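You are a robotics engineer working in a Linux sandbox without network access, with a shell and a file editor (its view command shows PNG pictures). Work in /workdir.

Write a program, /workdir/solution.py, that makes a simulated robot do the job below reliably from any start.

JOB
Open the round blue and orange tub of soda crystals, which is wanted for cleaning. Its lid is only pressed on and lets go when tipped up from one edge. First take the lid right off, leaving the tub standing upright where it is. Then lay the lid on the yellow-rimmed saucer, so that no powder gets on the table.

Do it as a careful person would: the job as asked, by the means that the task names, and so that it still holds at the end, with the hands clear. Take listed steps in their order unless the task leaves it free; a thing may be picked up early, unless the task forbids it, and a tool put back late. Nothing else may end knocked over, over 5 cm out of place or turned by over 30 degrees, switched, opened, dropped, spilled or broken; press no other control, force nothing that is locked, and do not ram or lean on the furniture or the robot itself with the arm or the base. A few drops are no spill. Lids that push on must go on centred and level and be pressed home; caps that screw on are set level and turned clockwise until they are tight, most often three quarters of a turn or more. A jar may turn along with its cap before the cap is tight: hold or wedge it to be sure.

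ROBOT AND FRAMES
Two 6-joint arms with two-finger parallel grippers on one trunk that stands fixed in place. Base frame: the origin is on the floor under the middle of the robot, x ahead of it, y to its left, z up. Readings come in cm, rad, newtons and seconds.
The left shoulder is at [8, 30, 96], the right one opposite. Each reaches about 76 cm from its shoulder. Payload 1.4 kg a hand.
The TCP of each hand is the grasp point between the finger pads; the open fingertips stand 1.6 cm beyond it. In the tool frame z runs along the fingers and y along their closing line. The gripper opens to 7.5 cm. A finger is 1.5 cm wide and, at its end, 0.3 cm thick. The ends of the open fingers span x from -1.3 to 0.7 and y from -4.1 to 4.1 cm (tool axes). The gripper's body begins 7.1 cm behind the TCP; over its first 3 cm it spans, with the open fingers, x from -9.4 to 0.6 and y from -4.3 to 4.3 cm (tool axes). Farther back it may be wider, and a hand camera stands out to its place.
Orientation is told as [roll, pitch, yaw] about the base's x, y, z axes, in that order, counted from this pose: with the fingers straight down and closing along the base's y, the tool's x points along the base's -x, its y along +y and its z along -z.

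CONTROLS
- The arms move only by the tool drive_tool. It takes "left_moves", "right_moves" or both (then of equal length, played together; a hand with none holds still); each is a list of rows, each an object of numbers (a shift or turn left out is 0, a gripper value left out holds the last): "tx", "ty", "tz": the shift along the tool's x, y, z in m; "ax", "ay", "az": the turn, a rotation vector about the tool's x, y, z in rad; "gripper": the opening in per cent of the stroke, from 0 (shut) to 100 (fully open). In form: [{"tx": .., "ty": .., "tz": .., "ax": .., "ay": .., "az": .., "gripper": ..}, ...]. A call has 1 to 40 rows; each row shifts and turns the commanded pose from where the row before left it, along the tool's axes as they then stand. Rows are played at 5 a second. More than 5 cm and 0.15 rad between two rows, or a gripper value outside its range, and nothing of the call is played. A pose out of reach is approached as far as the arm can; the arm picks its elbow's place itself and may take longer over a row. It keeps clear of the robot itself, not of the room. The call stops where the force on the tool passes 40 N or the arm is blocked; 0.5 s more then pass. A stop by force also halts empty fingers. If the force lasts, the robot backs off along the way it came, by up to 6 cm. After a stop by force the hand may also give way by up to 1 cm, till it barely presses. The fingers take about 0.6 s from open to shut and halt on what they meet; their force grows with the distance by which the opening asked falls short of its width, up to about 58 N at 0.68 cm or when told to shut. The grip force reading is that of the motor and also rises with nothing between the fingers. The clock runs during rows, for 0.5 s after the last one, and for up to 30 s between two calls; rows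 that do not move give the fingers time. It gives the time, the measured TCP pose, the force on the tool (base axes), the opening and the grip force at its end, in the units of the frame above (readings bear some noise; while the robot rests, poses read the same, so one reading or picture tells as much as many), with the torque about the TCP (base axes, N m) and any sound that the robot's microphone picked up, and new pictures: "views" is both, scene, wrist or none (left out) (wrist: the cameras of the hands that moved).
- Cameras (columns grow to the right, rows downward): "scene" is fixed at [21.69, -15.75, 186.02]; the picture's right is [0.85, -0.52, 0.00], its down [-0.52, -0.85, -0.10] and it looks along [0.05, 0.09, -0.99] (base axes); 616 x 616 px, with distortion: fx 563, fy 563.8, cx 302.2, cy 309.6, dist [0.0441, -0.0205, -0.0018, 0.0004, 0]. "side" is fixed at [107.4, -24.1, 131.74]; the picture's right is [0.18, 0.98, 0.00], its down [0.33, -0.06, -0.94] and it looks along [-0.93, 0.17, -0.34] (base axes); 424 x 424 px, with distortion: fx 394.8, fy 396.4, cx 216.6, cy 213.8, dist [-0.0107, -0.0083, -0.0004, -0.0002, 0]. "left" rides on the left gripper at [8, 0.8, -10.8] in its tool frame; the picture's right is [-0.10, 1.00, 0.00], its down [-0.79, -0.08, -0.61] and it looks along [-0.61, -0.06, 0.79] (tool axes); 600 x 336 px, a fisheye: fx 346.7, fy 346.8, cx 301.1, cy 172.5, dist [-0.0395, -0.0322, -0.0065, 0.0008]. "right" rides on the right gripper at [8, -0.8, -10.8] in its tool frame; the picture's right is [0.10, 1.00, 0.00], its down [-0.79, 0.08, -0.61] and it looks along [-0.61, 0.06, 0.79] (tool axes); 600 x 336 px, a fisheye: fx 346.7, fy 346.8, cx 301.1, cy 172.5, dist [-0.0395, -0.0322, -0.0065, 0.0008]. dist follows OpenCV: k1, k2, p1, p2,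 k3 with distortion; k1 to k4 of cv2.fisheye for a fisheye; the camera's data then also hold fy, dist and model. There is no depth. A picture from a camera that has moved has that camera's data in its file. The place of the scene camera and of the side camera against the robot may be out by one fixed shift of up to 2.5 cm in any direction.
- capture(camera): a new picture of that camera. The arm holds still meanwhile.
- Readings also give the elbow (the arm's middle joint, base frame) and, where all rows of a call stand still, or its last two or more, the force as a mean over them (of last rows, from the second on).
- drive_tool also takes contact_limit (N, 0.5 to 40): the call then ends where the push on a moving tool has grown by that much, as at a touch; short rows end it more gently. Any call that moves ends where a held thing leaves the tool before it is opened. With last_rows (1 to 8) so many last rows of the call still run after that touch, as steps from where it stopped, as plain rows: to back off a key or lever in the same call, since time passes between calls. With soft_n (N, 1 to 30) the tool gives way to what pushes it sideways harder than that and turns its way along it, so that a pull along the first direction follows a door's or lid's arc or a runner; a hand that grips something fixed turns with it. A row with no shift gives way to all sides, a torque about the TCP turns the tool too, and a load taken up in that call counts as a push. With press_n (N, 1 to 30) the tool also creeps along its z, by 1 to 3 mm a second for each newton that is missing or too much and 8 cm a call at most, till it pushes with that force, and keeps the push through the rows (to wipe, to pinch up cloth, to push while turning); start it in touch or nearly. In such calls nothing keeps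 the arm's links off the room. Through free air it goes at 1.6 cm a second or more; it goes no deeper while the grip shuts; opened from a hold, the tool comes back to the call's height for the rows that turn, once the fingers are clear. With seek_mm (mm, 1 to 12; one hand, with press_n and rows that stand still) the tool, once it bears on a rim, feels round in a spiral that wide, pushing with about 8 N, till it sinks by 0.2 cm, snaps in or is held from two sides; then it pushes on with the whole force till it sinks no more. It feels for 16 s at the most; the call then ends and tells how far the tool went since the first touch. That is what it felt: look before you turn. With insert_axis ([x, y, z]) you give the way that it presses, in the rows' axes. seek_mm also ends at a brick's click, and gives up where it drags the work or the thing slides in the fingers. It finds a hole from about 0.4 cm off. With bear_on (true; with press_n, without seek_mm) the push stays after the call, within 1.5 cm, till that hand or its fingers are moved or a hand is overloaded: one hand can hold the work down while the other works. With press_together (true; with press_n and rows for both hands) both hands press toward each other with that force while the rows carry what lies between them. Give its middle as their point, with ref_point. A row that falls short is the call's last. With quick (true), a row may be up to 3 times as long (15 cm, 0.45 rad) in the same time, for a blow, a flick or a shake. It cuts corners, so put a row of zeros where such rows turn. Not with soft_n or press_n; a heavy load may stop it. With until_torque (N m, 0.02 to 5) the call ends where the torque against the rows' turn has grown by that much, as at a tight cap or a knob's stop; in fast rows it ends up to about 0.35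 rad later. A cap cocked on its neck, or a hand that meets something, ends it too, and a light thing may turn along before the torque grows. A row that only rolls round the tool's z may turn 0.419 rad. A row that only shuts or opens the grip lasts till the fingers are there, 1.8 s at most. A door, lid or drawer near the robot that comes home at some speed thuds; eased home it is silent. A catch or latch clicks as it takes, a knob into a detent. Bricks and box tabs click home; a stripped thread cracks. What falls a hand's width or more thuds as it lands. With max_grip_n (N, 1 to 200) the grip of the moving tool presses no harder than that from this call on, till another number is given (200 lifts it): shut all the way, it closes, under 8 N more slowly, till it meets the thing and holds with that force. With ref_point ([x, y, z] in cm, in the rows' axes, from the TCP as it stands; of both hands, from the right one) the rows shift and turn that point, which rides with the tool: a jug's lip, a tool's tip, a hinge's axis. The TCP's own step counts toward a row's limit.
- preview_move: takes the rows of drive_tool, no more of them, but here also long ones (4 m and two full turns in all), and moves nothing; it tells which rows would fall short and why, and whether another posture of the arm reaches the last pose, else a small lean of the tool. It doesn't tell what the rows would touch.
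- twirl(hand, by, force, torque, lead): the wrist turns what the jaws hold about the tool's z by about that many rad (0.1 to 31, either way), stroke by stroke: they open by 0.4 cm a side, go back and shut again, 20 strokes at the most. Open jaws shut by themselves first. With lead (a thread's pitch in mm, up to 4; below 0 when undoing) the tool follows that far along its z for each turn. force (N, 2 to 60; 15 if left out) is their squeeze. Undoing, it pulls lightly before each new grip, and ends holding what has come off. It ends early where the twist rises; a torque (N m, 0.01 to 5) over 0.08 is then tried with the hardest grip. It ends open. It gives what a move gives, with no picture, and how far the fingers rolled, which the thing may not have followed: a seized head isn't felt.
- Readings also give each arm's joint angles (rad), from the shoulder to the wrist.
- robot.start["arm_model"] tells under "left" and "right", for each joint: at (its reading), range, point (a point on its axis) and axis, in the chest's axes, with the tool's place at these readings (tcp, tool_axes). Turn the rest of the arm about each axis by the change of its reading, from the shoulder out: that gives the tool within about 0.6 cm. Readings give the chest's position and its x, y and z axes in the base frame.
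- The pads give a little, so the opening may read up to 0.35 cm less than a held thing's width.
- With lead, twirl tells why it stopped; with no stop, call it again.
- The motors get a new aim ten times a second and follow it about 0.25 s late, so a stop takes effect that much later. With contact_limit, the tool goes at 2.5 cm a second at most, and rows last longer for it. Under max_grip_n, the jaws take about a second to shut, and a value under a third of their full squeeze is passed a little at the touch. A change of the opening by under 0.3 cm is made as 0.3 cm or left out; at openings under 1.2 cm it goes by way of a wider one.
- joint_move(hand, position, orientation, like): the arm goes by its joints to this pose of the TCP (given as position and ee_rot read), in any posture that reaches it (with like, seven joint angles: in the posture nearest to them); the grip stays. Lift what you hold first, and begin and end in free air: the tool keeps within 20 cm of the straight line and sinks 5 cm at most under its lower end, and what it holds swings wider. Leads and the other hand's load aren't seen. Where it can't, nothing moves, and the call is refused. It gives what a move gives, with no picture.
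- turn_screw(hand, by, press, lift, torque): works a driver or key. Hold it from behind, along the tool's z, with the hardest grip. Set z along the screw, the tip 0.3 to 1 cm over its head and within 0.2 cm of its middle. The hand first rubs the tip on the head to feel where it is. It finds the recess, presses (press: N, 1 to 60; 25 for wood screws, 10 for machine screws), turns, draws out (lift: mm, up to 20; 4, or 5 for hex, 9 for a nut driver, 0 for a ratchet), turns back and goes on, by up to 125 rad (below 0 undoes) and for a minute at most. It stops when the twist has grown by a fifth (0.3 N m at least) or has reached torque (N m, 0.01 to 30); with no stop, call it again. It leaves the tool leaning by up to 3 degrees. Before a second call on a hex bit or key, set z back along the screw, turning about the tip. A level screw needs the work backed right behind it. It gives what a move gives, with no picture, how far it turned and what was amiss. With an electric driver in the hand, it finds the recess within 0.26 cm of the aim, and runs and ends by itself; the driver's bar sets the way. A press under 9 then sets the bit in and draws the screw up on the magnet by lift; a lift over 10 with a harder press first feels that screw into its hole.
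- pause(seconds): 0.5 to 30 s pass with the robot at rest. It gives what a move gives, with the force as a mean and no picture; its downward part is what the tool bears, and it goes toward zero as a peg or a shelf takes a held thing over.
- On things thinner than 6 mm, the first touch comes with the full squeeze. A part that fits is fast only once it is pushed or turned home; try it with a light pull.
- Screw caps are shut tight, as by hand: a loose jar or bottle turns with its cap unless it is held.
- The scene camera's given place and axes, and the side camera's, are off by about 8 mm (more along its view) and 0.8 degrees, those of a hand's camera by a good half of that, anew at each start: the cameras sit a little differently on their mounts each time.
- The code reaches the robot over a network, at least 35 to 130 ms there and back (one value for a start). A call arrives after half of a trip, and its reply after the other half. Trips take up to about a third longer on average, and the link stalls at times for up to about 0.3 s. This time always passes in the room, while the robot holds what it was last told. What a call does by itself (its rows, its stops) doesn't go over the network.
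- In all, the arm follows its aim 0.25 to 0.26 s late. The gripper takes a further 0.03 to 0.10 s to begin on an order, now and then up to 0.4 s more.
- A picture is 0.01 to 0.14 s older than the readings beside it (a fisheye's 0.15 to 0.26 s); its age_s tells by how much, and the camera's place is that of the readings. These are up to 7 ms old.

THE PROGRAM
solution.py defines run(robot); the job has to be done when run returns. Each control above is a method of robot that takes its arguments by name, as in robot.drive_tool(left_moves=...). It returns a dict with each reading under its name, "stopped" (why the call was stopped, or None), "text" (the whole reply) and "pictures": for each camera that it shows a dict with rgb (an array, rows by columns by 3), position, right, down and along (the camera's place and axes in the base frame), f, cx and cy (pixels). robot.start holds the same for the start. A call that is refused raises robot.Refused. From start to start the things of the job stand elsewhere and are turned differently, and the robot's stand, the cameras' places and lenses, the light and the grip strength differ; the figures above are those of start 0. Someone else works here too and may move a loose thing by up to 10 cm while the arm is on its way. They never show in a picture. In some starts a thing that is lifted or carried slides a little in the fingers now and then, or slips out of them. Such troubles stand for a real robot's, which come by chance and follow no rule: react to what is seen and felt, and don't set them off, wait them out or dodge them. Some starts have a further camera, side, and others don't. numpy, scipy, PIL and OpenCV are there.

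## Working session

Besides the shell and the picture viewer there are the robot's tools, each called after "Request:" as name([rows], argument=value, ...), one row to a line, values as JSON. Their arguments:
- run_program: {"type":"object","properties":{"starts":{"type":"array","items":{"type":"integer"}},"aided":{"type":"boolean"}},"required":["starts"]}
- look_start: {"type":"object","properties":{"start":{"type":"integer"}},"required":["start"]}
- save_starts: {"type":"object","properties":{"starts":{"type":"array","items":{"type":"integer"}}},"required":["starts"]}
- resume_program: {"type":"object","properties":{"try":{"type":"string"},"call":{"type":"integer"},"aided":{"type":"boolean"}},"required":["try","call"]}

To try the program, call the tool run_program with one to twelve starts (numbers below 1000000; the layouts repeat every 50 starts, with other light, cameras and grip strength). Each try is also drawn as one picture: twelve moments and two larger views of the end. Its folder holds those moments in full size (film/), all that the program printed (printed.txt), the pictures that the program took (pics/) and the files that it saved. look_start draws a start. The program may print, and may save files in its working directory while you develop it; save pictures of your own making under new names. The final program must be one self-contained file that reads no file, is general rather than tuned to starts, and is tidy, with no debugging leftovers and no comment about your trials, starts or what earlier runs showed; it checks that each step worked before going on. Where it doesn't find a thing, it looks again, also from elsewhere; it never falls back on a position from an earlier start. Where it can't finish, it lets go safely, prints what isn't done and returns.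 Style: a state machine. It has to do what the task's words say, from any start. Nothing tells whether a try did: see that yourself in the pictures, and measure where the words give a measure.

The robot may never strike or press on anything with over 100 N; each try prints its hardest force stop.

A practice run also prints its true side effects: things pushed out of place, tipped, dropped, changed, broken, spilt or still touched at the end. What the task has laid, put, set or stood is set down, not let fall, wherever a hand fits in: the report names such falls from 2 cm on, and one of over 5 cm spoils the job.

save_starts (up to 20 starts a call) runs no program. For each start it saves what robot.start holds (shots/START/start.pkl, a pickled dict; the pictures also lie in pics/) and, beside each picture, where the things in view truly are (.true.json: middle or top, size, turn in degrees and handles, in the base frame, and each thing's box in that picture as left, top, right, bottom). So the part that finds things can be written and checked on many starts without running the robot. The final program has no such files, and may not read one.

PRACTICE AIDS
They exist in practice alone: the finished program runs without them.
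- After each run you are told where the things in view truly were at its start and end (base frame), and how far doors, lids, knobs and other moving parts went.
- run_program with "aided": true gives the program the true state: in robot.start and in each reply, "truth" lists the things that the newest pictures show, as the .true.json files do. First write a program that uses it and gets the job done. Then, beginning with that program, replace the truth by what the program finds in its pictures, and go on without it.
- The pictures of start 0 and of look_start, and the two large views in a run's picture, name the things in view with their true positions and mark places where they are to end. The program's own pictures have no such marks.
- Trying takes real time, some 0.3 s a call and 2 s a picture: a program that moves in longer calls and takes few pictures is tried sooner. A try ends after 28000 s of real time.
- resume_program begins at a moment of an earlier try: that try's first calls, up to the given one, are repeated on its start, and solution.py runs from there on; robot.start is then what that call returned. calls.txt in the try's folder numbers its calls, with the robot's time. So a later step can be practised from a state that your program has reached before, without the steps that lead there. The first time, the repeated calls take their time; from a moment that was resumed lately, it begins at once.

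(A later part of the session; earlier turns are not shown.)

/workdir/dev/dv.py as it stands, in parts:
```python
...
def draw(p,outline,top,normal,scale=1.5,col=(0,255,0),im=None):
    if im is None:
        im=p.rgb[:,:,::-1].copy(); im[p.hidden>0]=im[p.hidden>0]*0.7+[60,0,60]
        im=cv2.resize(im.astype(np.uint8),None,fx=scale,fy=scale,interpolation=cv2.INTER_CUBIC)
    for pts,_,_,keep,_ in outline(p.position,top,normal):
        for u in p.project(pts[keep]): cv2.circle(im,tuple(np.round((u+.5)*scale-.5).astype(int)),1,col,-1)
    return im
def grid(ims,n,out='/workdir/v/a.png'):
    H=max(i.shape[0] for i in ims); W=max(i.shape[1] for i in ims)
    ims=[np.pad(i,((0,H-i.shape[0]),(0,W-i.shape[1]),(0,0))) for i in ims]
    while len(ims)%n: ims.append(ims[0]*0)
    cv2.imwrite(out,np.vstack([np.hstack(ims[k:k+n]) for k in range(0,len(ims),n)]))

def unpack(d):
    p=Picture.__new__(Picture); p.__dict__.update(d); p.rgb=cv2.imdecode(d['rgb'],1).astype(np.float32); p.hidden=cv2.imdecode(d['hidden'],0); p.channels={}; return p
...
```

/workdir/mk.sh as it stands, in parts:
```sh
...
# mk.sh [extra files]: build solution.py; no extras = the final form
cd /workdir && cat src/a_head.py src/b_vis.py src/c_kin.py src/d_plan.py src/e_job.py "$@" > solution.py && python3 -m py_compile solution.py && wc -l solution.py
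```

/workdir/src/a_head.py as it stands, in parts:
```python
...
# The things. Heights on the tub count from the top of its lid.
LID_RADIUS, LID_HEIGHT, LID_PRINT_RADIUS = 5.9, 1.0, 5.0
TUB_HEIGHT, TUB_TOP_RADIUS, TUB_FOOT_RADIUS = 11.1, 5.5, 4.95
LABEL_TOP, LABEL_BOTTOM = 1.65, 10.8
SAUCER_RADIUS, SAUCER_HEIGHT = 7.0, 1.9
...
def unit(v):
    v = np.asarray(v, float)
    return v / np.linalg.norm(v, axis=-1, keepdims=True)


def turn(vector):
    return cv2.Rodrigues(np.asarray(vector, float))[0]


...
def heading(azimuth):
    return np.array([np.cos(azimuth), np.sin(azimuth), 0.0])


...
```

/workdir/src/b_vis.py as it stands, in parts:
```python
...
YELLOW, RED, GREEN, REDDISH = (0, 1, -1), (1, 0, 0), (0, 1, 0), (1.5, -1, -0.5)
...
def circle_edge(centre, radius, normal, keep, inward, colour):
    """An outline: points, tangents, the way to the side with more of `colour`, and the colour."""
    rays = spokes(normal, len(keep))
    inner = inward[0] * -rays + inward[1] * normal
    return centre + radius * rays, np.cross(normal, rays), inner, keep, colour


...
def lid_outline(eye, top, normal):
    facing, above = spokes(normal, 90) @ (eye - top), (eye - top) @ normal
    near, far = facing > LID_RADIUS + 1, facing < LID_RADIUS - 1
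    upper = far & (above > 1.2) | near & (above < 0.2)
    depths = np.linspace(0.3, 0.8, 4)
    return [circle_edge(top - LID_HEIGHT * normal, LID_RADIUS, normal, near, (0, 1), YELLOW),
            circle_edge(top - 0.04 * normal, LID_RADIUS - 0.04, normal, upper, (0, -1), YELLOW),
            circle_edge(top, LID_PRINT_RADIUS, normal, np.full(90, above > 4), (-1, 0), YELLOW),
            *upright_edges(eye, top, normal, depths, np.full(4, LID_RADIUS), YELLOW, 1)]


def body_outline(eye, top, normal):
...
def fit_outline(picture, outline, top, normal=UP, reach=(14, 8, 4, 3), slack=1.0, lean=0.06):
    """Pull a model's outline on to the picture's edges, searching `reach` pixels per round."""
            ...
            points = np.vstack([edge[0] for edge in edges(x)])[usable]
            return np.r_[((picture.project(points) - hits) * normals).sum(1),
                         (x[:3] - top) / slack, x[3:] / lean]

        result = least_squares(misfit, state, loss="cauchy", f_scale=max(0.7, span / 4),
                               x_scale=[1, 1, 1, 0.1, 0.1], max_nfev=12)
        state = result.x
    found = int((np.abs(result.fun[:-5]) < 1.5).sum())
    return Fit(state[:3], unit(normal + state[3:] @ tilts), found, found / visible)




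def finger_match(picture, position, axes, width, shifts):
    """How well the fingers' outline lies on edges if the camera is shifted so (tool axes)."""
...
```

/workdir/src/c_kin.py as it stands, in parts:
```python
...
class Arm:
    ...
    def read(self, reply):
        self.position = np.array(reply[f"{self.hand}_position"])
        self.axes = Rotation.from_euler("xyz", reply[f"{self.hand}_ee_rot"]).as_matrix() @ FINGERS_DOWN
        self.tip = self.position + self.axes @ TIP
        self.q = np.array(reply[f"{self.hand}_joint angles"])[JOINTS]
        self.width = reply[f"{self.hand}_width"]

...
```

```bash
cd /workdir && cat src/e_job.py dev/dbg.py; cat pl.sh show.py dev/dv.py
```

```text
# ---------------------------------------------------------------- the job

class Job:
    """The state machine: each state is a method that returns the next one."""

    def __init__(self, robot):
        self.robot = robot
        self.arms = Arms(robot)
        self.layout = None
        self.tops = {}  # the lid's top as each arm finds it in its own readings
        self.squeeze = 8

    @property
    def floor(self):
        return self.layout.tub[2] + 2.5

    def locate(self, arm, outline, guess, span=0.0):
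        """Where a level thing is in the arm's readings; also learns how these lean."""
        picture, top, normal = arm.picture(), arm.apparent(guess), arm.lean @ UP
        fit = None if span > 3 else fit_outline(picture, outline, top, normal)
        if fit is None or fit.share < 0.6:
            top = search(picture, lid_outline if outline is tub_outline else outline, top, normal, span)
            fit = fit_outline(picture, outline, top, normal)
        if fit.found < 30 or fit.share < 0.5:
            return None
        arm.lean = turn(np.cross(UP, fit.normal))
        return arm.actual(fit.top)

    def travel(self, poses, widths=None):
        self.arms.drive({arm: arm.overhead(arm.angles(*pose), self.floor)
                         for arm, pose in poses.items()}, widths)

    def come_beside(self, approaches, widths):
        """From above, bring the fingertips beside the tub and correct them by sight."""
        if any(a.arm.tip[2] > self.layout.tub[2] + 1 for a in approaches):
            self.travel({a.arm: a.pose(self.tops[a.arm], STANDOFF, 10.5) for a in approaches}, widths)
            self.arms.drive({a.arm: a.arm.straight(*a.pose(self.tops[a.arm], STANDOFF, 0.5))
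                             for a in approaches}, pace=2.0)
        for a in approaches:
            for _ in range(3):
                top = self.locate(a.arm, tub_outline, self.tops[a.arm], 2.0)
                if top is None:
                    raise Setback("the tub is not where it was")
                change, self.tops[a.arm] = np.linalg.norm(top - self.tops[a.arm]), top
                self.arms.settle({a.arm: a.pose(top, STANDOFF - 0.7)}, 0.4)
                if change < 0.5:
                    break

    def survey(self):
        discs = [d for d in find_discs(Picture(self.robot.start["pictures"]["scene"]), 95.0)
                 if d.score > 0.65]
        lid, saucer = sorted(discs[:2], key=lambda d: -d.band)
        tub = lid.placed(LID_RADIUS)
        rim = tub[2] - TUB_HEIGHT + SAUCER_HEIGHT
        saucer = saucer.eye + (saucer.centre - saucer.eye) * (rim - saucer.eye[2]) / (95.0 - saucer.eye[2])
        self.layout = Layout(tub, saucer, [])
        return self.sight_tub

    def sight_tub(self):
        _, self.pry_way, self.brace_way = plan_clamp(self.arms.both, self.layout, SQUEEZE)
        ways = self.pry_way, self.brace_way
        self.travel({a.arm: a.lookout(self.layout.tub) for a in ways}, {a.arm: STROKE for a in ways})
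        for a in ways:
            self.tops[a.arm] = self.locate(a.arm, tub_outline, self.layout.tub, 7.0)
            if self.tops[a.arm] is None:
                raise Setback("the tub is not in view")
        tub = np.mean([self.tops[a.arm] for a in ways], axis=0)
        moved, self.layout.tub = np.linalg.norm((tub - self.layout.tub) * [1, 1, 3]), tub
        return self.sight_tub if moved > 3 else self.clamp

    def clamp(self):
        ways = self.pry_way, self.brace_way
        self.come_beside(ways, {self.pry_way.arm: PRY_WIDTH, self.brace_way.arm: 0.4})
        self.arms.settle({a.arm: a.pose(self.tops[a.arm], 0.8) for a in ways}, pace=1.0)
        self.arms.drive({a.arm: a.arm.straight(*a.pose(self.tops[a.arm], -0.1)) for a in ways}, pace=0.4)
        self.unloaded = {a.arm: a.arm.aim for a in ways}
        self.touches = [a.arm.tip for a in ways]
        for force in np.linspace(0, self.squeeze, int(self.squeeze / 6) + 2)[1:]:
            line = unit(self.pry_way.inward * 2 * TUB_TOP_RADIUS + self.roll())
            self.arms.drive({a.arm: [self.unloaded[a.arm] + a.arm.kin.give(a.arm.q, sign * force * line)]
                             for a, sign in zip(ways, (1, -1))}, pace=1.0, rest=0)
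            if np.linalg.norm(self.roll()) > 2.0:
                self.unclamp()
                raise Setback("the tub rolls between the fingers")
        return self.pry

    def roll(self):
        """How far the two hands have slid past each other since they touched the tub."""
        across = np.cross(UP, self.pry_way.inward)
        slid = self.brace_way.arm.tip - self.touches[1] - self.pry_way.arm.tip + self.touches[0]
        return across * (across @ slid)

    def lid_gap(self, way):
        """How far the lid's near edge stands above its seat."""
        arm = way.arm
        picture = arm.picture()
        body = fit_outline(picture, body_outline, arm.apparent(self.tops[arm]), arm.lean @ UP)
        hinge = body.top + TUB_TOP_RADIUS * arm.lean @ way.inward
        tilts = [turn(np.cross(body.normal, way.inward) * gap / (2 * LID_RADIUS))
                 for gap in np.arange(0, 2.5, 0.2)]
        lids = [(hinge + tilt @ (body.top - hinge), tilt @ body.normal) for tilt in tilts]
        lid = fit_outline(picture, lid_outline, *max(
            lids, key=lambda lid: contrast(picture, lid_outline, *lid, np.zeros((1, 3)))),
            reach=(7, 4, 3), slack=0.1, lean=0.02)
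        edge = lid.top - LID_RADIUS * unit(way.inward - lid.normal * (way.inward @ lid.normal))
        return (edge - body.top) @ body.normal

    def pry(self):
        way, width = self.pry_way, PRY_WIDTH
        arm = way.arm
        for step in (0.8, 0.6, 0.6, 0.6):
            width += step
            rise = arm.axes[:, 1] * np.sign(arm.axes[2, 1]) * step / 2
            self.arms.drive({arm: arm.straight(arm.tip + rise, arm.lean.T @ arm.axes)}, {arm: width})
            self.popped = self.lid_gap(way) > 0.45
            if self.popped:
                break
        self.arms.drive({arm: arm.straight(arm.tip - UP * (width - PRY_WIDTH) / 2, arm.lean.T @ arm.axes)},
                        {arm: PRY_WIDTH})
        return self.unclamp

    def unclamp(self):
        ways = self.pry_way, self.brace_way
        self.arms.drive({a.arm: [self.unloaded[a.arm]] for a in ways}, pace=1.2, rest=0)
        self.arms.drive({a.arm: a.arm.straight(*a.pose(self.tops[a.arm], STANDOFF + 0.5)) for a in ways}, pace=1.0)
        if getattr(self, 'popped', False):
            return self.sight_lid
        self.squeeze += 4
        return self.clamp if self.squeeze < 25 else None

    def sight_lid(self):
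        _, self.pinch_way = plan_pinch(self.arms.both, self.layout)
        way = self.pinch_way
        paths = {arm: arm.overhead(PARKED, self.floor) for arm in self.arms.both}
        paths[way.arm] = way.arm.overhead(way.arm.angles(*way.lookout(self.layout.tub)), self.floor)
        self.arms.drive(paths)
        self.tops[way.arm] = self.locate(way.arm, tub_outline, self.layout.tub, 7.0)
        if self.tops[way.arm] is None:
            raise Setback("the tub is not in view")
        return self.pinch

    def pinch(self):
        way = self.pinch_way
        arm = way.arm
        self.come_beside([way], {arm: PINCH_WIDTH})
        self.arms.settle({arm: way.pose(self.tops[arm], 0.9)}, pace=1.0)
        self.arms.drive({arm: arm.straight(*way.pose(self.tops[arm], -0.4))}, pace=0.4)
        self.arms.grip(arm, 0.0, max_grip_n=30, rest=3)
        self.lid_offset = way.axes.T @ (way.inward * TUB_TOP_RADIUS)
        return self.lift

    def lift(self):
        arm = self.pinch_way.arm
        self.arms.drive({arm: arm.straight(arm.tip + 4 * UP, self.pinch_way.axes)}, pace=0.6)
        arm.picture()
        return self.carry if arm.tip[2] > self.tops[arm][2] + 2 else None

    def carry(self):
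        arm, layout = self.pinch_way.arm, self.layout
        _, axes = plan_lay(arm, layout, np.sign(self.pinch_way.axes[2, 1]), self.lid_offset)
        goal = arm.angles(*laying_pose(layout.saucer, axes, self.lid_offset, 14.0))
        self.arms.drive({arm: arm.overhead(goal, layout.tub[2])}, pace=2.0)
        saucer = layout.saucer
        for rise, span in ((5.0, 7.0), (2.5, 2.0)):
            saucer = self.locate(arm, saucer_outline, saucer, span)
            if saucer is None:
                raise Setback("the saucer is not in view")
            self.arms.settle({arm: laying_pose(saucer, axes, self.lid_offset, rise)}, 0.4, pace=1.5)
        self.lay_pose = laying_pose(saucer, axes, self.lid_offset, 0.7)
        return self.lay

    def lay(self):
        arm = self.pinch_way.arm
        tip, axes = self.lay_pose
        self.arms.settle({arm: (tip, axes)}, pace=0.5)
        arm.picture()
        self.arms.grip(arm, 1.6)
        arm.picture()
        self.arms.drive({arm: arm.straight(tip - 3 * unit(axes[:, 2] * [1, 1, 0]), axes)}, pace=0.5)
        self.arms.drive({arm: arm.overhead(PARKED, self.floor)})
        return None


def run(robot):
    job = Job(robot)
    state = job.survey
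    while state is not None:
        print(state.__name__)
        try:
            state = state()
        except Setback as setback:
            print("Not done:", setback)
            return


# ------------------------------------------------ dev logging
import pickle, time
np.set_printoptions(precision=2, suppress=True, linewidth=200)
LAST = {}
def _truth(r):
    t = r.get('truth')
    if not t: return ''
    if isinstance(t, dict): t = t.get('things', t)
    LAST.update({x['name']: x for x in t}); T = {x['name']: x for x in t}
    return ' '.join(f"{k[:4]}{T[k]['centre']}t{T[k]['tilt']}y{T[k]['yaw']:.0f}" for k in ('soda crystals tub', 'lid', 'saucer') if k in T).replace(', ', ',')
class Spy:
    def __init__(s, robot): s.r = robot; s.start = robot.start; s.Refused = robot.Refused; s.n = 0
    def __getattr__(s, k): return getattr(s.r, k)
    def capture(s, **kw):
        r = s.r.capture(**kw); s.n += 1; print(f'  #{s.n} cap', kw['camera'], _truth(r)); return r
    def drive_tool(s, **kw):
        r = s.r.drive_tool(**kw); s.n += 1; s.last = r; s.kw = kw
        snd = [l for l in r['text'].split('\n') if 'sound' in l.lower() or 'short' in l.lower()]
        if r['stopped'] or snd: print(f'  #{s.n} STOP', r['stopped'], snd)
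        return r
_drive = Arms.drive
def drive(s, paths, widths=None, **kw):
    try: _drive(s, paths, widths, **kw)
    finally:
        r = s.robot.last; o = f"  #{s.robot.n} t{r['time_s']:.0f}"
        for a in paths:
            p, R = a.kin.pose(a.aim)
            o += f" | {a.hand[0]} {a.tip} e{a.position - p} w{a.width:.2f} F{np.round(r[a.hand + '_wrist_force']).astype(int)} m{a.kin.margin(a.q):.2f}"
        print(o, _truth(r))
Arms.drive = drive
def _pack(p):
    if not hasattr(p, 'pk'): p.pk = {**{k: v for k, v in p.__dict__.items() if k not in ('rgb', 'hidden', 'channels')}, 'rgb': cv2.imencode('.png', p.rgb.astype(np.uint8))[1], 'hidden': cv2.imencode('.png', p.hidden)[1]}
    return p.pk
_fit = fit_outline
FITS = []
def fit_outline(picture, outline, top, normal=UP, **kw):
    f = _fit(picture, outline, top, normal, **kw)
    print(f'     fit {outline.__name__[:-8]} {f.top} d{f.top - top} n{np.degrees(f.normal[:2])} {f.found} {f.share:.2f}')
    FITS.append(dict(n=ROBOT.n, outline=outline.__name__, top=top, normal=normal, kw=kw, fit=(f.top, f.normal, f.found, f.share), pic=_pack(picture), truth=dict(LAST)))
    return f
def _wrap(cls, name):
    g = getattr(cls, name)
    def h(*a, **k):
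        v = g(*a, **k); print('     ' + name, v); return v
    setattr(cls, name, h)
_wrap(Job, 'locate'); _wrap(Job, 'lid_gap')
_pry = Job.pry
def pry(s):
    print('   SQUEEZE', s.squeeze, 'roll', s.roll()); v = _pry(s); print('   POPPED', s.popped, s.squeeze); return v
Job.pry = pry
_pc = plan_clamp
def _desc(a): return f"{a.arm.hand} in {np.degrees(azimuth_of(a.inward)):.0f} hd {np.degrees(azimuth_of(a.axes[:,2])):.0f} dip {-np.degrees(np.arcsin(a.axes[2,2])):.0f} s{a.axes[2,1]:.2f}"
def plan_clamp(arms, layout, *a):
    r = _pc(arms, layout, *a); print('   PLAN', layout, round(r[0], 2), _desc(r[1]), '|', _desc(r[2]), 'mounts', [x.mount for x in arms]); return r
_pp = plan_pinch
def plan_pinch(*a):
    r = _pp(*a); print('   PLAN', round(r[0], 2), _desc(r[1])); return r
_run = run
def run(robot):
    global ROBOT
    ROBOT = Spy(robot); print(_truth(robot.start))
    try: _run(ROBOT)
    finally: pickle.dump(FITS, open('fits.pkl', 'wb'))
#!/bin/sh
# pl.sh RUNDIR [pattern]: compact log
sed -e 's/ sauc\[[^]]*\]t[0-9]*y[-0-9]*//' -e 's/  */ /g' -e 's/\[ /[/g' /workdir/runs/$1/printed.txt | grep -E "${2:-.}" | cut -c1-${3:-200}
exec(open('/workdir/dev/dv.py').read())
# show.py RUN [call numbers]: overlays of the fits
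F=load_fits(sys.argv[1]); want=[int(a) for a in sys.argv[2:]]; ims={}
sc=1.0 if len({f['n'] for f in F if not want or f['n'] in want})>4 else 1.5
for f in F:
    if want and f['n'] not in want: continue
    p=unpack(f['pic']); o=globals()[f['outline']]; first=f['n'] not in ims
    ims[f['n']]=im=draw(p,o,*f['fit'][:2],scale=sc,col=(0,255,0) if first else (255,0,255),im=ims.get(f['n']))
    cv2.putText(im,f"#{f['n']} {f['fit'][2]} {f['fit'][3]:.2f}",(5,15 if first else 32),0,0.5,(0,255,255),1)
grid(list(ims.values()),3 if sc==1 else 2)
import pickle,json,time,glob,sys,os
for f in ('a_head','b_vis','c_kin'): exec(open(f'/workdir/src/{f}.py').read())
np.set_printoptions(precision=2,suppress=True,linewidth=170)
def load_pic(path):
    d=json.load(open(path[:-4]+'.json')); d['rgb']=cv2.imread(path)[:,:,::-1]; return d
def draw(p,outline,top,normal,scale=1.5,col=(0,255,0),im=None):
    if im is None:
        im=p.rgb[:,:,::-1].copy(); im[p.hidden>0]=im[p.hidden>0]*0.7+[60,0,60]
        im=cv2.resize(im.astype(np.uint8),None,fx=scale,fy=scale,interpolation=cv2.INTER_CUBIC)
    for pts,_,_,keep,_ in outline(p.position,top,normal):
        for u in p.project(pts[keep]): cv2.circle(im,tuple(np.round((u+.5)*scale-.5).astype(int)),1,col,-1)
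    return im
def grid(ims,n,out='/workdir/v/a.png'):
    H=max(i.shape[0] for i in ims); W=max(i.shape[1] for i in ims)
    ims=[np.pad(i,((0,H-i.shape[0]),(0,W-i.shape[1]),(0,0))) for i in ims]
    while len(ims)%n: ims.append(ims[0]*0)
    cv2.imwrite(out,np.vstack([np.hstack(ims[k:k+n]) for k in range(0,len(ims),n)]))

def unpack(d):
    p=Picture.__new__(Picture); p.__dict__.update(d); p.rgb=cv2.imdecode(d['rgb'],1).astype(np.float32); p.hidden=cv2.imdecode(d['hidden'],0); p.channels={}; return p
def load_fits(run): return pickle.load(open(glob.glob(f'/workdir/runs/{int(run):03d}_*/fits.pkl')[0],'rb'))
```

```bash
cd /workdir && ls runs; ./pl.sh 016_start19 . 220
```

```text
003_start7
004_start7
005_start7
006_start7
007_start7
008_start7
009_start7
010_start7
011_start7
012_start7
013_start7
014_start7
015_start7
016_start19
016_start7
soda[60.0,-8.4,94.0]t0y76 lid[60.0,-8.4,99.2]t0y76
survey
sight_tub
 PLAN Layout(tub=array([60.86, -11.09, 100.28]), saucer=array([64.51, 17.45, 91.08]), others=[]) 0.52 left in -88 hd -68 dip -6 s0.99 | right in 92 hd 55 dip 22 s0.93 mounts [array([0.46, 0.37, 0.27]), array([0.32, -0.35
 #1 t10 | l [58.73 -0.35 112.18] e[0.04 0.28 0.69] w7.50 F[0 0 3] m0.49 | r [53.16 -18.74 103.84] e[-0.04 -0.19 0.43] w7.50 F[0 -1 1] m0.38 soda[60.0,-8.4,94.0]t0y76 lid[60.0,-8.4,99.2]t0y76
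 #2 cap left soda[60.0,-8.4,94.0]t0y76 lid[60.0,-8.4,99.2]t0y76
 fit tub [58.61 -9.39 100.26] d[-0.04 -0.35 -0.07] n[3.13 2.34] 199 0.78
 locate [59.27 -8.89 99.91]
 #3 cap right soda[60.0,-8.4,94.0]t0y76 lid[60.0,-8.4,99.2]t0y76
 fit tub [60.21 -7.68 99.59] d[0.41 0.49 -0.41] n[-4.71 1.39] 125 0.68
 locate [59.84 -7.57 99.3 ]
sight_tub
 PLAN Layout(tub=array([59.56, -8.23, 99.61]), saucer=array([64.51, 17.45, 91.08]), others=[]) 0.46 left in -88 hd -68 dip -6 s0.99 | right in 92 hd 68 dip 22 s0.93 mounts [array([0.5 , 0.37, 0.18]), array([0.27, -0.37, 
 #4 t17 | l [57.65 2.02 110.23] e[0.26 -0.21 -0.56] w7.50 F[4 -3 -1] m0.46 | r [53.61 -17.38 102.86] e[-0.09 -0.2 0.13] w7.50 F[-6 1 0] m0.28 soda[60.0,-8.4,94.0]t0y76 lid[60.0,-8.4,99.2]t0y76
 #5 cap left soda[60.0,-8.4,94.0]t0y76 lid[60.0,-8.4,99.2]t0y76
 fit tub [58.92 -8.88 100.55] d[-0.03 -0.58 -0.19] n[3.21 3.2 ] 203 0.77
 locate [59.48 -8.32 100.04]
 #6 cap right soda[60.0,-8.4,94.0]t0y76 lid[60.0,-8.4,99.2]t0y76
 fit tub [60.39 -7.52 99.86] d[0.2 0.24 -0.12] n[-3.13 1.29] 206 0.73
 locate [60.22 -7.45 99.72]
clamp
 #7 t20 | l [59.35 -0.06 107.85] e[-0.33 0.16 0.03] w1.30 F[-4 1 2] m0.48 | r [60.87 -15.7 107.96] e[-0.26 -0.15 0.44] w0.34 F[-14 2 -3] m0.11 soda[60.0,-8.4,94.0]t0y76 lid[60.0,-8.4,99.2]t0y76
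 #8 t22 | l [59.9 -0.34 98.12] e[-0.07 0.02 0.43] w1.30 F[-3 1 3] m0.24 | r [61.82 -15.6 97.59] e[0.05 -0.17 0.42] w0.34 F[7 -2 1] m0.30 soda[60.0,-8.4,94.0]t0y76 lid[60.0,-8.4,99.2]t0y76
 #9 cap left soda[60.0,-8.4,94.0]t0y76 lid[60.0,-8.4,99.2]t0y76
 fit tub [59.33 -8.56 100.73] d[-0.27 -0.36 0.23] n[2.8 2.2] 111 0.75
 locate [59.22 -8.65 100.39]
 #10 t23 | l [59.52 -1.23 97.89] e[0.01 0.04 0.64] w1.30 F[0 0 0] m0.25 soda[60.0,-8.4,94.0]t0y76 lid[60.0,-8.4,99.2]t0y76
 #11 cap left soda[60.0,-8.4,94.0]t0y76 lid[60.0,-8.4,99.2]t0y76
 fit tub [59.3 -8.6 100.72] d[-0.05 -0.05 0.04] n[2.36 2.04] 103 0.77
 locate [59.19 -8.69 100.45]
 #12 t24 | l [59.46 -1.27 97.46] e[0.03 0.06 0.37] w1.30 F[1 0 1] m0.26 soda[60.0,-8.4,94.0]t0y76 lid[60.0,-8.4,99.2]t0y76
 #13 cap right soda[60.0,-8.4,94.0]t0y76 lid[60.0,-8.4,99.2]t0y76
 fit tub [59.63 -8.07 99.68] d[-0.48 -0.66 0.24] n[-3.72 0.39] 97 0.90
 locate [59.77 -8.09 99.87]
 #14 t26 | r [60.69 -15.51 95.62] e[0.13 -0.17 -1.14] w0.34 F[8 -1 -1] m0.30 soda[60.0,-8.4,94.0]t0y76 lid[60.0,-8.4,99.2]t0y76
 #15 t26 | r [60.55 -15.44 97.4 ] e[0.07 -0.13 -0.91] w0.34 F[1 -1 -2] m0.29 soda[60.0,-8.4,94.0]t0y76 lid[60.0,-8.4,99.2]t0y76
 #16 cap right soda[60.0,-8.4,94.0]t0y76 lid[60.0,-8.4,99.2]t0y76
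 fit tub [59.61 -8.03 99.85] d[-0.01 0.04 0.08] n[-3.98 0.47] 74 0.86
 locate [59.78 -8.05 99.97]
 #17 t28 | r [60.61 -15.44 97.5 ] e[0.02 -0.11 -0.68] w0.34 F[-2 1 -1] m0.29 soda[60.0,-8.4,94.0]t0y76 lid[60.0,-8.4,99.2]t0y76
 #18 t29 | l [59.2 -2.2 97.24] e[-0.25 0.14 -0.11] w1.30 F[-2 2 0] m0.28 | r [60.64 -14.48 97.54] e[0.07 -0.14 -0.43] w0.34 F[6 -2 -1] m0.30 soda[60.0,-8.4,94.0]t0y76 lid[60.0,-8.4,99.2]t0y76
 #19 t30 | l [59.53 -2.31 98.11] e[-0.19 0.12 0.26] w1.30 F[-3 2 2] m0.28 | r [60.68 -14.46 97.21] e[0.14 -0.13 -0.49] w0.34 F[7 -1 0] m0.30 soda[60.0,-8.4,94.0]t0y76 lid[60.0,-8.4,99.2]t0y76
 #20 t31 | l [59.54 -2.3 97.93] e[-0.12 0.11 0.46] w1.30 F[-4 2 2] m0.28 soda[60.0,-8.4,94.0]t0y76 lid[60.0,-8.4,99.2]t0y76
 #21 t32 | l [59.53 -2.32 97.91] e[-0.07 0.07 0.64] w1.30 F[-3 0 1] m0.28 soda[60.0,-8.4,94.0]t0y76 lid[60.0,-8.4,99.2]t0y76
 #22 t33 | l [59.58 -2.81 97.64] e[-0. 0.45 0.57] w1.30 F[-5 3 2] m0.29 | r [60.67 -14.08 96.92] e[0.22 -0.63 -0.83] w0.34 F[7 -2 -1] m0.31 soda[60.0,-8.4,94.0]t0y76 lid[60.0,-8.4,99.2]t0y76
 #23 t34 | l [59.54 -3. 97.69] e[1.13 1.94 0.62] w1.30 F[-1 5 1] m0.29 | r [60.44 -13.88 96.84] e[0.71 -2.02 -1.1 ] w0.34 F[-1 -5 -2] m0.31 soda[60.1,-8.4,94.0]t0y75 lid[60.1,-8.4,99.2]t0y75
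 #24 t36 | l [59.46 -3.16 97.67] e[2.33 3.45 0.64] w1.28 F[-3 10 2] m0.29 | r [60.51 -13.75 96.81] e[1.49 -3.43 -1.35] w0.32 F[2 -9 -2] m0.32 soda[60.2,-8.4,94.0]t0y76 lid[60.2,-8.4,99.2]t0y76
pry
 SQUEEZE 8 roll [-0. -0. 0.]
 #25 t36 | l [59.45 -3.11 98.02] e[2.3 3.44 0.57] w2.08 F[-1 8 -1] m0.28 soda[60.2,-8.4,94.0]t0y76 lid[60.2,-8.4,99.2]t0y76
 #26 cap left soda[60.2,-8.4,94.0]t0y76 lid[60.2,-8.4,99.2]t0y76
 fit body [59.19 -8.73 100.83] d[-0.1 -0.13 0.17] n[2.6 2.69] 68 0.79
 fit lid [59.42 -10.57 101.02] d[0.22 -1.84 0.19] n[3.28 2.23] 45 0.98
 lid_gap 0.16605431337296847
 #27 t38 | l [59.5 -3.11 97.9 ] e[2.34 3.4 0.16] w2.65 F[0 7 -2] m0.29 soda[60.3,-8.4,94.0]t0y76 lid[60.3,-8.4,99.2]t0y76
 #28 cap left soda[60.3,-8.4,94.0]t0y76 lid[60.3,-8.4,99.2]t0y76
 fit body [59.31 -8.73 100.91] d[0.02 -0.13 0.25] n[2.76 2.71] 81 0.81
 fit lid [59.52 -10.62 101.14] d[0.21 -1.9 0.23] n[3.48 2.35] 45 0.98
 lid_gap 0.18883716894340377
 #29 t39 | l [59.58 -3.07 97.6 ] e[2.4 3.39 -0.43] w3.25 F[-4 8 0] m0.30 soda[60.4,-8.4,94.0]t0y76 lid[60.4,-8.4,99.2]t0y76
 #30 cap left soda[60.4,-8.4,94.0]t0y76 lid[60.4,-8.4,99.2]t0y76
 fit body [59.44 -8.66 100.9 ] d[0.13 -0.07 0.24] n[2.82 2.75] 80 0.80
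 fit lid [59.65 -10.6 101.05] d[0.21 -1.94 0.16] n[2.96 1.41] 43 0.93
 lid_gap 0.21235506469692708
 #31 t41 | l [59.6 -3.1 97.54] e[2.41 3.32 -0.78] w3.86 F[0 7 -3] m0.32 soda[60.6,-8.4,94.0]t0y79 lid[60.6,-8.4,99.4]t1y78
 #32 cap left soda[60.6,-8.4,94.0]t0y79 lid[60.6,-8.4,99.4]t1y78
 fit body [59.66 -8.65 100.94] d[0.34 -0.06 0.28] n[2.72 2.84] 80 0.79
 fit lid [59.95 -10.76 101.35] d[0.29 -2.12 0.41] n[3.55 1.33] 44 0.94
 lid_gap 0.4768708727722458
 #33 t42 | l [59.58 -3.13 96.28] e[2.37 3.3 -0.7 ] w1.26 F[-1 8 2] m0.32 soda[60.6,-8.3,94.0]t0y79 lid[60.6,-8.3,99.3]t0y78
 POPPED True 8
unclamp
 #34 t44 | l [59.8 -2.81 96.28] e[0.2 0.45 -0.76] w1.26 F[-1 1 0] m0.31 | r [60.7 -13.93 96.93] e[0.25 -0.47 -0.81] w0.34 F[3 -1 -3] m0.33 soda[60.6,-8.3,94.0]t0y79 lid[60.6,-8.3,99.3]t0y78
 #35 t45 | l [59.25 -0.63 97.76] e[0.09 -0.1 -0.7 ] w1.26 F[4 -2 -2] m0.24 | r [60.47 -15.98 98.48] e[-0.01 0.19 0.38] w0.34 F[-7 1 -1] m0.27 soda[60.6,-8.3,94.0]t0y79 lid[60.6,-8.3,99.3]t0y78
sight_lid
 PLAN 0.0 left in -68 hd -68 dip 2 s1.00
 #36 t49 | l [57.83 2.38 108.42] e[0.15 -0.2 -0.29] w1.26 F[5 -2 -1] m0.44 | r [40.35 -30.01 106.84] e[0.36 -0. 0.05] w0.34 F[2 -1 2] m0.55 soda[60.6,-8.3,94.0]t0y79 lid[60.6,-8.3,99.3]t0y78
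 #37 cap left soda[60.6,-8.3,94.0]t0y79 lid[60.6,-8.3,99.3]t0y78
 fit tub [59.87 -8.47 100.72] d[0.02 -0.63 -0.17] n[2.96 1.75] 193 0.72
 locate [60.27 -8.23 100.51]
pinch
 #38 t51 | l [57.1 -0.84 109.6 ] e[-0.09 -0. -1. ] w2.75 F[1 0 -2] m0.48 soda[60.6,-8.3,94.0]t0y79 lid[60.6,-8.3,99.3]t0y78
 #39 t53 | l [57.4 -0.89 102.34] e[-0.07 0.01 0.76] w2.75 F[2 0 3] m0.49 soda[60.6,-8.3,94.0]t0y79 lid[60.6,-8.3,99.3]t0y78
 #40 cap left soda[60.6,-8.3,94.0]t0y79 lid[60.6,-8.3,99.3]t0y78
 fit tub [59.94 -8.33 100.56] d[-0.24 -0.05 -0.03] n[2.67 2.43] 166 0.91
 locate [60.02 -8.25 100.37]
 #41 t54 | l [57.23 -1.44 99.92] e[-0.04 0.07 0.72] w2.75 F[0 1 2] m0.50 soda[60.6,-8.3,94.0]t0y79 lid[60.6,-8.3,99.3]t0y78
 #42 t55 | l [57.28 -2.32 99.48] e[-0.34 0.09 0.25] w2.75 F[-6 2 1] m0.51 soda[60.6,-8.3,94.0]t0y79 lid[60.6,-8.3,99.3]t0y78
 #43 t56 | l [57.64 -2.31 100.02] e[-0.28 0.12 0.3 ] w2.75 F[-4 1 2] m0.51 soda[60.6,-8.3,94.0]t0y79 lid[60.6,-8.3,99.3]t0y78
 #44 t57 | l [58.17 -3.3 100.14] e[-0.17 0.36 0.48] w2.77 F[-2 2 0] m0.52 soda[60.6,-8.3,94.0]t0y79 lid[60.7,-8.3,99.3]t0y78
 #45 t60 | l [58.24 -3.33 99.99] e[-0.1 0.33 0.33] w0.86 F[-4 2 1] m0.52 soda[60.7,-8.4,94.0]t0y79 lid[60.8,-8.5,99.4]t2y78
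lift
 #46 t62 | l [58.27 -3.56 102.31] e[-0.09 0.11 -1.34] w0.86 F[-1 1 -4] m0.52 soda[60.8,-8.5,94.0]t0y79 lid[60.8,-8.7,101.5]t1y78
 #47 cap left soda[60.8,-8.5,94.0]t0y79 lid[60.8,-8.7,101.5]t1y78
```

```bash
cd /workdir && cat dev/t13.py; cat dev/t10.py; cat shots/7/pics/000_scene.true.json | head -80
```

```text
exec(open('dev/dv.py').read())
F=[]
for r in glob.glob('runs/016_*/fits.pkl'): F+=[f for f in pickle.load(open(r,'rb')) if f['outline']=='tub_outline' and f['truth']['lid']['centre'][2]<99.25 or f['outline']=='tub_outline' and False]
print(len(F))
names='skirt_h top_in top_dn print_r lab_top lab_bot r_top r_foot side_r'.split()
G=np.array([1.0,0.04,0.04,5.0,1.65,10.8,5.5,4.95,5.9])
def outl(g):
    def o(eye,top,normal):
        wr=lambda d: np.interp(d,[0.4,11.1],g[6:8])
        facing, above = spokes(normal, 90) @ (eye - top), (eye - top) @ normal
        near, far = facing > LID_RADIUS + 1, facing < LID_RADIUS - 1
        upper = far & (above > 1.2) | near & (above < 0.2)
        n2=facing > LID_RADIUS + 1.5; depths = np.linspace(2.2 + 0.08 * max(above, 0), 9.8, 22)
        return [circle_edge(top - g[0] * normal, LID_RADIUS, normal, near, (0, 1), YELLOW),
            circle_edge(top - g[2] * normal, LID_RADIUS - g[1], normal, upper, (0, -1), YELLOW),
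            circle_edge(top, g[3], normal, np.full(90, above > 4), (-1, 0), YELLOW),
            *upright_edges(eye, top, normal, np.linspace(0.3, 0.8, 4), np.full(4, g[8]), YELLOW, 1),
            circle_edge(top - g[4] * normal, wr(g[4]), normal, n2 & (above < 0.45 * facing - 3), (0, 1), RED),
            circle_edge(top - g[5] * normal, wr(g[5]), normal, n2, (0, -1), RED),
            *upright_edges(eye, top, normal, depths, wr(depths), REDDISH, -1)]
    return o
def hits(p,o,top,nrm,span=4):
    steps=np.arange(-span,span+.01,0.25); N=[];H=[];U=[];K=[]
    for k,(points,tangents,inward,keep,colour) in enumerate(o(p.position,top,nrm)):
        px=p.project(points); al=unit(p.project(points+.02*tangents)-px+1e-9); out=al[:,::-1]*[1,-1]
        out*=np.where((out*(p.project(points+.02*inward)-px)).sum(1)>0,-1,1)[:,None]
        pr=sample(p.channel(colour),px[:,None]+out[:,None]*steps[:,None]); d=pr[:,:-8]-pr[:,8:]; at=d.argmax(1)
        N.append(out);H.append(px+out*steps[4:-4][at][:,None]);U.append(keep&p.shows(px)&(d.max(1)>12)&(at>0)&(at<d.shape[1]-1));K.append(np.full(len(px),k))
    U=np.concatenate(U); return U,np.vstack(N)[U],np.vstack(H)[U],np.concatenate(K)[U]
P=[unpack(f['pic']) for f in F]; X=[np.r_[f['fit'][0],f['fit'][1][:2]] for f in F]
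from scipy.sparse import lil_matrix
for it in range(4):
    Hs=[hits(p,outl(G),x[:3],unit([*x[3:],1]),6 if it<2 else 4) for p,x in zip(P,X)]
    def res(v):
        o=outl(v[:9]); r=[]
        for i,(p,(U,N,H,K)) in enumerate(zip(P,Hs)):
            x=v[9+5*i:14+5*i]; r.append(((p.project(np.vstack([e[0] for e in o(p.position,x[:3],unit([*x[3:],1]))])[U])-H)*N).sum(1))
        return np.concatenate(r)
    n=[len(h[2]) for h in Hs]; S=lil_matrix((sum(n),9+5*len(P))); S[:,:9]=1; c=np.r_[0,np.cumsum(n)]
    for i in range(len(P)): S[c[i]:c[i+1],9+5*i:14+5*i]=1
    r=least_squares(res,np.r_[G,np.concatenate(X)],jac_sparsity=S,loss='soft_l1',f_scale=0.6,x_scale='jac',max_nfev=15)
    G=r.x[:9]; X=list(r.x[9:].reshape(-1,5)); K=np.concatenate([h[3] for h in Hs])
    print(dict(zip(names,G.round(2))),[ (k,int((K==k).sum()),round(np.median(r.fun[K==k]),2),round(np.median(np.abs(r.fun[K==k])),2)) for k in range(9)] if it==3 else '')
for f,x in zip(F,X): print(f['n'],f['fit'][0],x[:3]-f['fit'][0],np.degrees(x[3:]-f['fit'][1][:2]))
exec(open('dev/dv.py').read()); exec(open('src/d_plan.py').read())
class A: pass
def desc(a,lay,F=0):
    tip,R=a.pose(lay.tub); q=a.arm.kin.solve(tip-R@TIP,R); g=a.arm.kin.give(q,F*a.inward); c,r=a.arm.kin.balls(q); b=np.linalg.norm(c-tip,axis=1)>1
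    return f"{a.arm.hand[0]} in {np.degrees(azimuth_of(a.inward)):4.0f} hd {np.degrees(azimuth_of(R[:,2])):4.0f} dip {-np.degrees(np.arcsin(R[2,2])):3.0f} s{R[2,1]:5.2f} m {a.arm.kin.margin(q):.2f} g {np.abs(g).max():.2f} rm {lay.clearance(c[b],r[b]):.1f}"
for i in (map(int,sys.argv[1:]) if sys.argv[1:] else range(36)):
    s=pickle.load(open(f'shots/{i}/start.pkl','rb'))
    t={x['name']:np.array(x['centre']) for x in json.load(open(f'shots/{i}/pics/000_scene.true.json'))['things']}
    arms=[]
    for h in HANDS:
        a=A(); a.hand=h; a.kin=Kinematics(s,h); a.q=PARKED; arms.append(a)
    lay=Layout(t['lid']+.5*UP,t['saucer']+UP,[t['ramekin']] if 'ramekin' in t else []); t0=time.time()
    try:
        c,p,b=plan_clamp(arms,lay,SQUEEZE); c2,n=plan_pinch(arms,lay)
        print(f'{i:2d}',lay.tub[:2],f'{c:.1f}',desc(p,lay,SQUEEZE),'|',desc(b,lay,SQUEEZE),f'| {c2:.1f}',desc(n,lay)[:34],f'{time.time()-t0:.1f}s')
    except Setback as e: print(i,lay.tub,e)
{"time_s": 0.0, "things": [{"name": "soda crystals tub", "centre": [51.2, -11.1, 94.0], "size": [11.0, 11.0, 10.7], "yaw": 83.0, "tilt": 0, "foot_top_z": [88.6, 99.3], "box": [261, 195, 336, 218]}, {"name": "lid", "centre": [51.2, -11.1, 99.2], "size": [11.8, 11.8, 1.0], "yaw": 83.0, "tilt": 0, "foot_top_z": [98.7, 99.7], "box": [241, 96, 354, 210]}, {"name": "saucer", "centre": [48.0, 12.2, 89.5], "size": [14.0, 14.0, 1.9], "yaw": -131.0, "tilt": 0, "foot_top_z": [88.6, 90.5], "box": [103, 273, 229, 398]}, {"name": "ramekin", "centre": [66.3, -42.0, 90.9], "size": [8.4, 8.4, 4.5], "yaw": -90.0, "tilt": 0, "foot_top_z": [88.6, 93.1]}, {"name": "round stool seat", "centre": [14.0, -56.0, 64.3], "handles": [[-0.6, -61.3, 65.0]], "moves": "turns", "axis": [0.0, 0.0, 1.0], "pivot": [14.0, -56.0, 60.0], "now": -0.0, "shut_open":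 [-1350.0, 4050.0], "box": [582, 161, 619, 270]}]}
```

```bash
cd /workdir && python3 - <<'E'
import re
p='src/a_head.py'; s=open(p).read()
s=s.replace("LID_RADIUS, LID_HEIGHT, LID_PRINT_RADIUS = 5.9, 1.0, 5.0\nTUB_HEIGHT, TUB_TOP_RADIUS, TUB_FOOT_RADIUS = 11.1, 5.5, 4.95\nLABEL_TOP, LABEL_BOTTOM = 1.65, 10.8",
"LID_RADIUS, LID_HEIGHT, PRINT_RADIUS, PRINT_DEPTH = 5.9, 0.88, 4.95, 0.14\nTUB_HEIGHT, TUB_TOP_RADIUS, TUB_FOOT_RADIUS = 11.1, 5.53, 4.99\nLABEL_TOP, LABEL_BOTTOM = 1.47, 10.77")
open(p,'w').write(s)
p='src/b_vis.py'; s=open(p).read()
s=s.replace("""    depths = np.linspace(0.3, 0.8, 4)
""","""    depths = np.linspace(0.2, 0.7, 4)
""")
s=s.replace("circle_edge(top - 0.04 * normal, LID_RADIUS - 0.04, normal, upper, (0, -1), YELLOW)","circle_edge(top, LID_RADIUS, normal, upper, (0, -1), YELLOW)")
s=s.replace("circle_edge(top, LID_PRINT_RADIUS, normal, np.full(90, above > 4), (-1, 0), YELLOW)","circle_edge(top - PRINT_DEPTH * normal, PRINT_RADIUS, normal, np.full(90, above > 4),\n                        (-1, 0), YELLOW)")
s=s.replace("found / visible)\n\n\n\n\n","found / visible)\n\n\n")
open(p,'w').write(s)
E
cat > dev/t14.py <<'E'
exec(open('dev/dv.py').read())
def ajar(inward,gap):
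    def outline(eye,top,normal):
        tilt=turn(unit(np.cross(normal,inward))*gap/(LID_RADIUS+TUB_TOP_RADIUS))
        hinge=top+TUB_TOP_RADIUS*unit(inward-normal*(inward@normal))
        return lid_outline(eye,hinge+tilt@(top-hinge),tilt@normal)+body_outline(eye,top,normal)
    return outline
ims=[]
for r,az in (('runs/016_start19',-88),('runs/016_start7',None)):
    if az is None:
        import re; az=float(re.findall(r'\w+ in (-?\d+)',open(r+'/printed.txt').read())[0])
    for f in pickle.load(open(r+'/fits.pkl','rb')):
        if f['outline']!='body_outline': continue
        p=unpack(f['pic']); t0=time.time(); gaps=np.arange(0,1.7,0.2)
        fits=[fit_outline(p,ajar(heading(np.radians(az)),g),f['top'],f['normal'],reach=(10,5,3)) for g in gaps]
        k=int(np.argmax([x.found for x in fits]))
        print(f['n'],f['truth']['lid']['centre'][2],f['truth']['lid']['tilt'],f['truth']['soda crystals tub']['tilt'],[x.found for x in fits],round(gaps[k],1),f'{fits[k].share:.2f} {time.time()-t0:.2f}s')
        ims.append(draw(p,ajar(heading(np.radians(az)),gaps[k]),fits[k].top,fits[k].normal))
grid([ims[i] for i in (0,3,7,len(ims)-1)],2)
E
python3 dev/t14.py
```

```text
26 99.2 0 0 [109, 89, 82, 69, 70, 66, 66, 66, 65] 0.0 0.86 1.94s
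28 99.2 0 0 [124, 94, 81, 86, 84, 83, 82, 81, 82] 0.0 0.87 2.22s
30 99.2 0 0 [123, 86, 84, 85, 83, 81, 81, 78, 76] 0.0 0.86 2.15s
32 99.4 1 0 [99, 122, 88, 82, 85, 84, 85, 82, 82] 0.2 0.85 2.30s
29 99.2 0 0 [131, 97, 89, 88, 87, 86, 85, 85, 85] 0.0 0.90 2.01s
31 99.2 0 0 [126, 89, 89, 85, 84, 83, 83, 83, 84] 0.0 0.87 1.99s
33 99.2 0 0 [126, 94, 88, 85, 83, 82, 83, 84, 84] 0.0 0.86 1.97s
35 99.2 0 0 [127, 92, 87, 86, 84, 83, 82, 81, 81] 0.0 0.86 1.97s
53 99.2 0 0 [124, 93, 85, 84, 83, 82, 82, 82, 81] 0.0 0.89 1.89s
55 99.2 0 0 [130, 96, 90, 88, 87, 85, 85, 85, 87] 0.0 0.89 1.84s
57 99.2 0 0 [131, 90, 89, 88, 87, 85, 84, 85, 85] 0.0 0.89 2.01s
59 99.2 0 0 [130, 90, 89, 89, 88, 86, 87, 86, 85] 0.0 0.87 1.88s
77 99.2 0 0 [121, 91, 84, 84, 60, 82, 81, 82, 83] 0.0 0.89 2.12s
79 99.2 0 0 [131, 92, 89, 89, 88, 87, 87, 86, 86] 0.0 0.90 1.53s
81 99.2 0 0 [127, 92, 86, 86, 85, 82, 82, 83, 83] 0.0 0.87 1.62s
83 99.2 0 0 [128, 91, 88, 87, 85, 85, 81, 83, 82] 0.0 0.86 1.52s
100 99.2 0 0 [120, 90, 85, 85, 86, 82, 83, 84, 81] 0.0 0.88 1.49s
102 99.4 0 0 [110, 123, 85, 91, 89, 87, 88, 86, 88] 0.2 0.84 1.42s
104 99.6 4 0 [92, 100, 110, 105, 95, 96, 93, 91, 91] 0.4 0.72 1.70s
```

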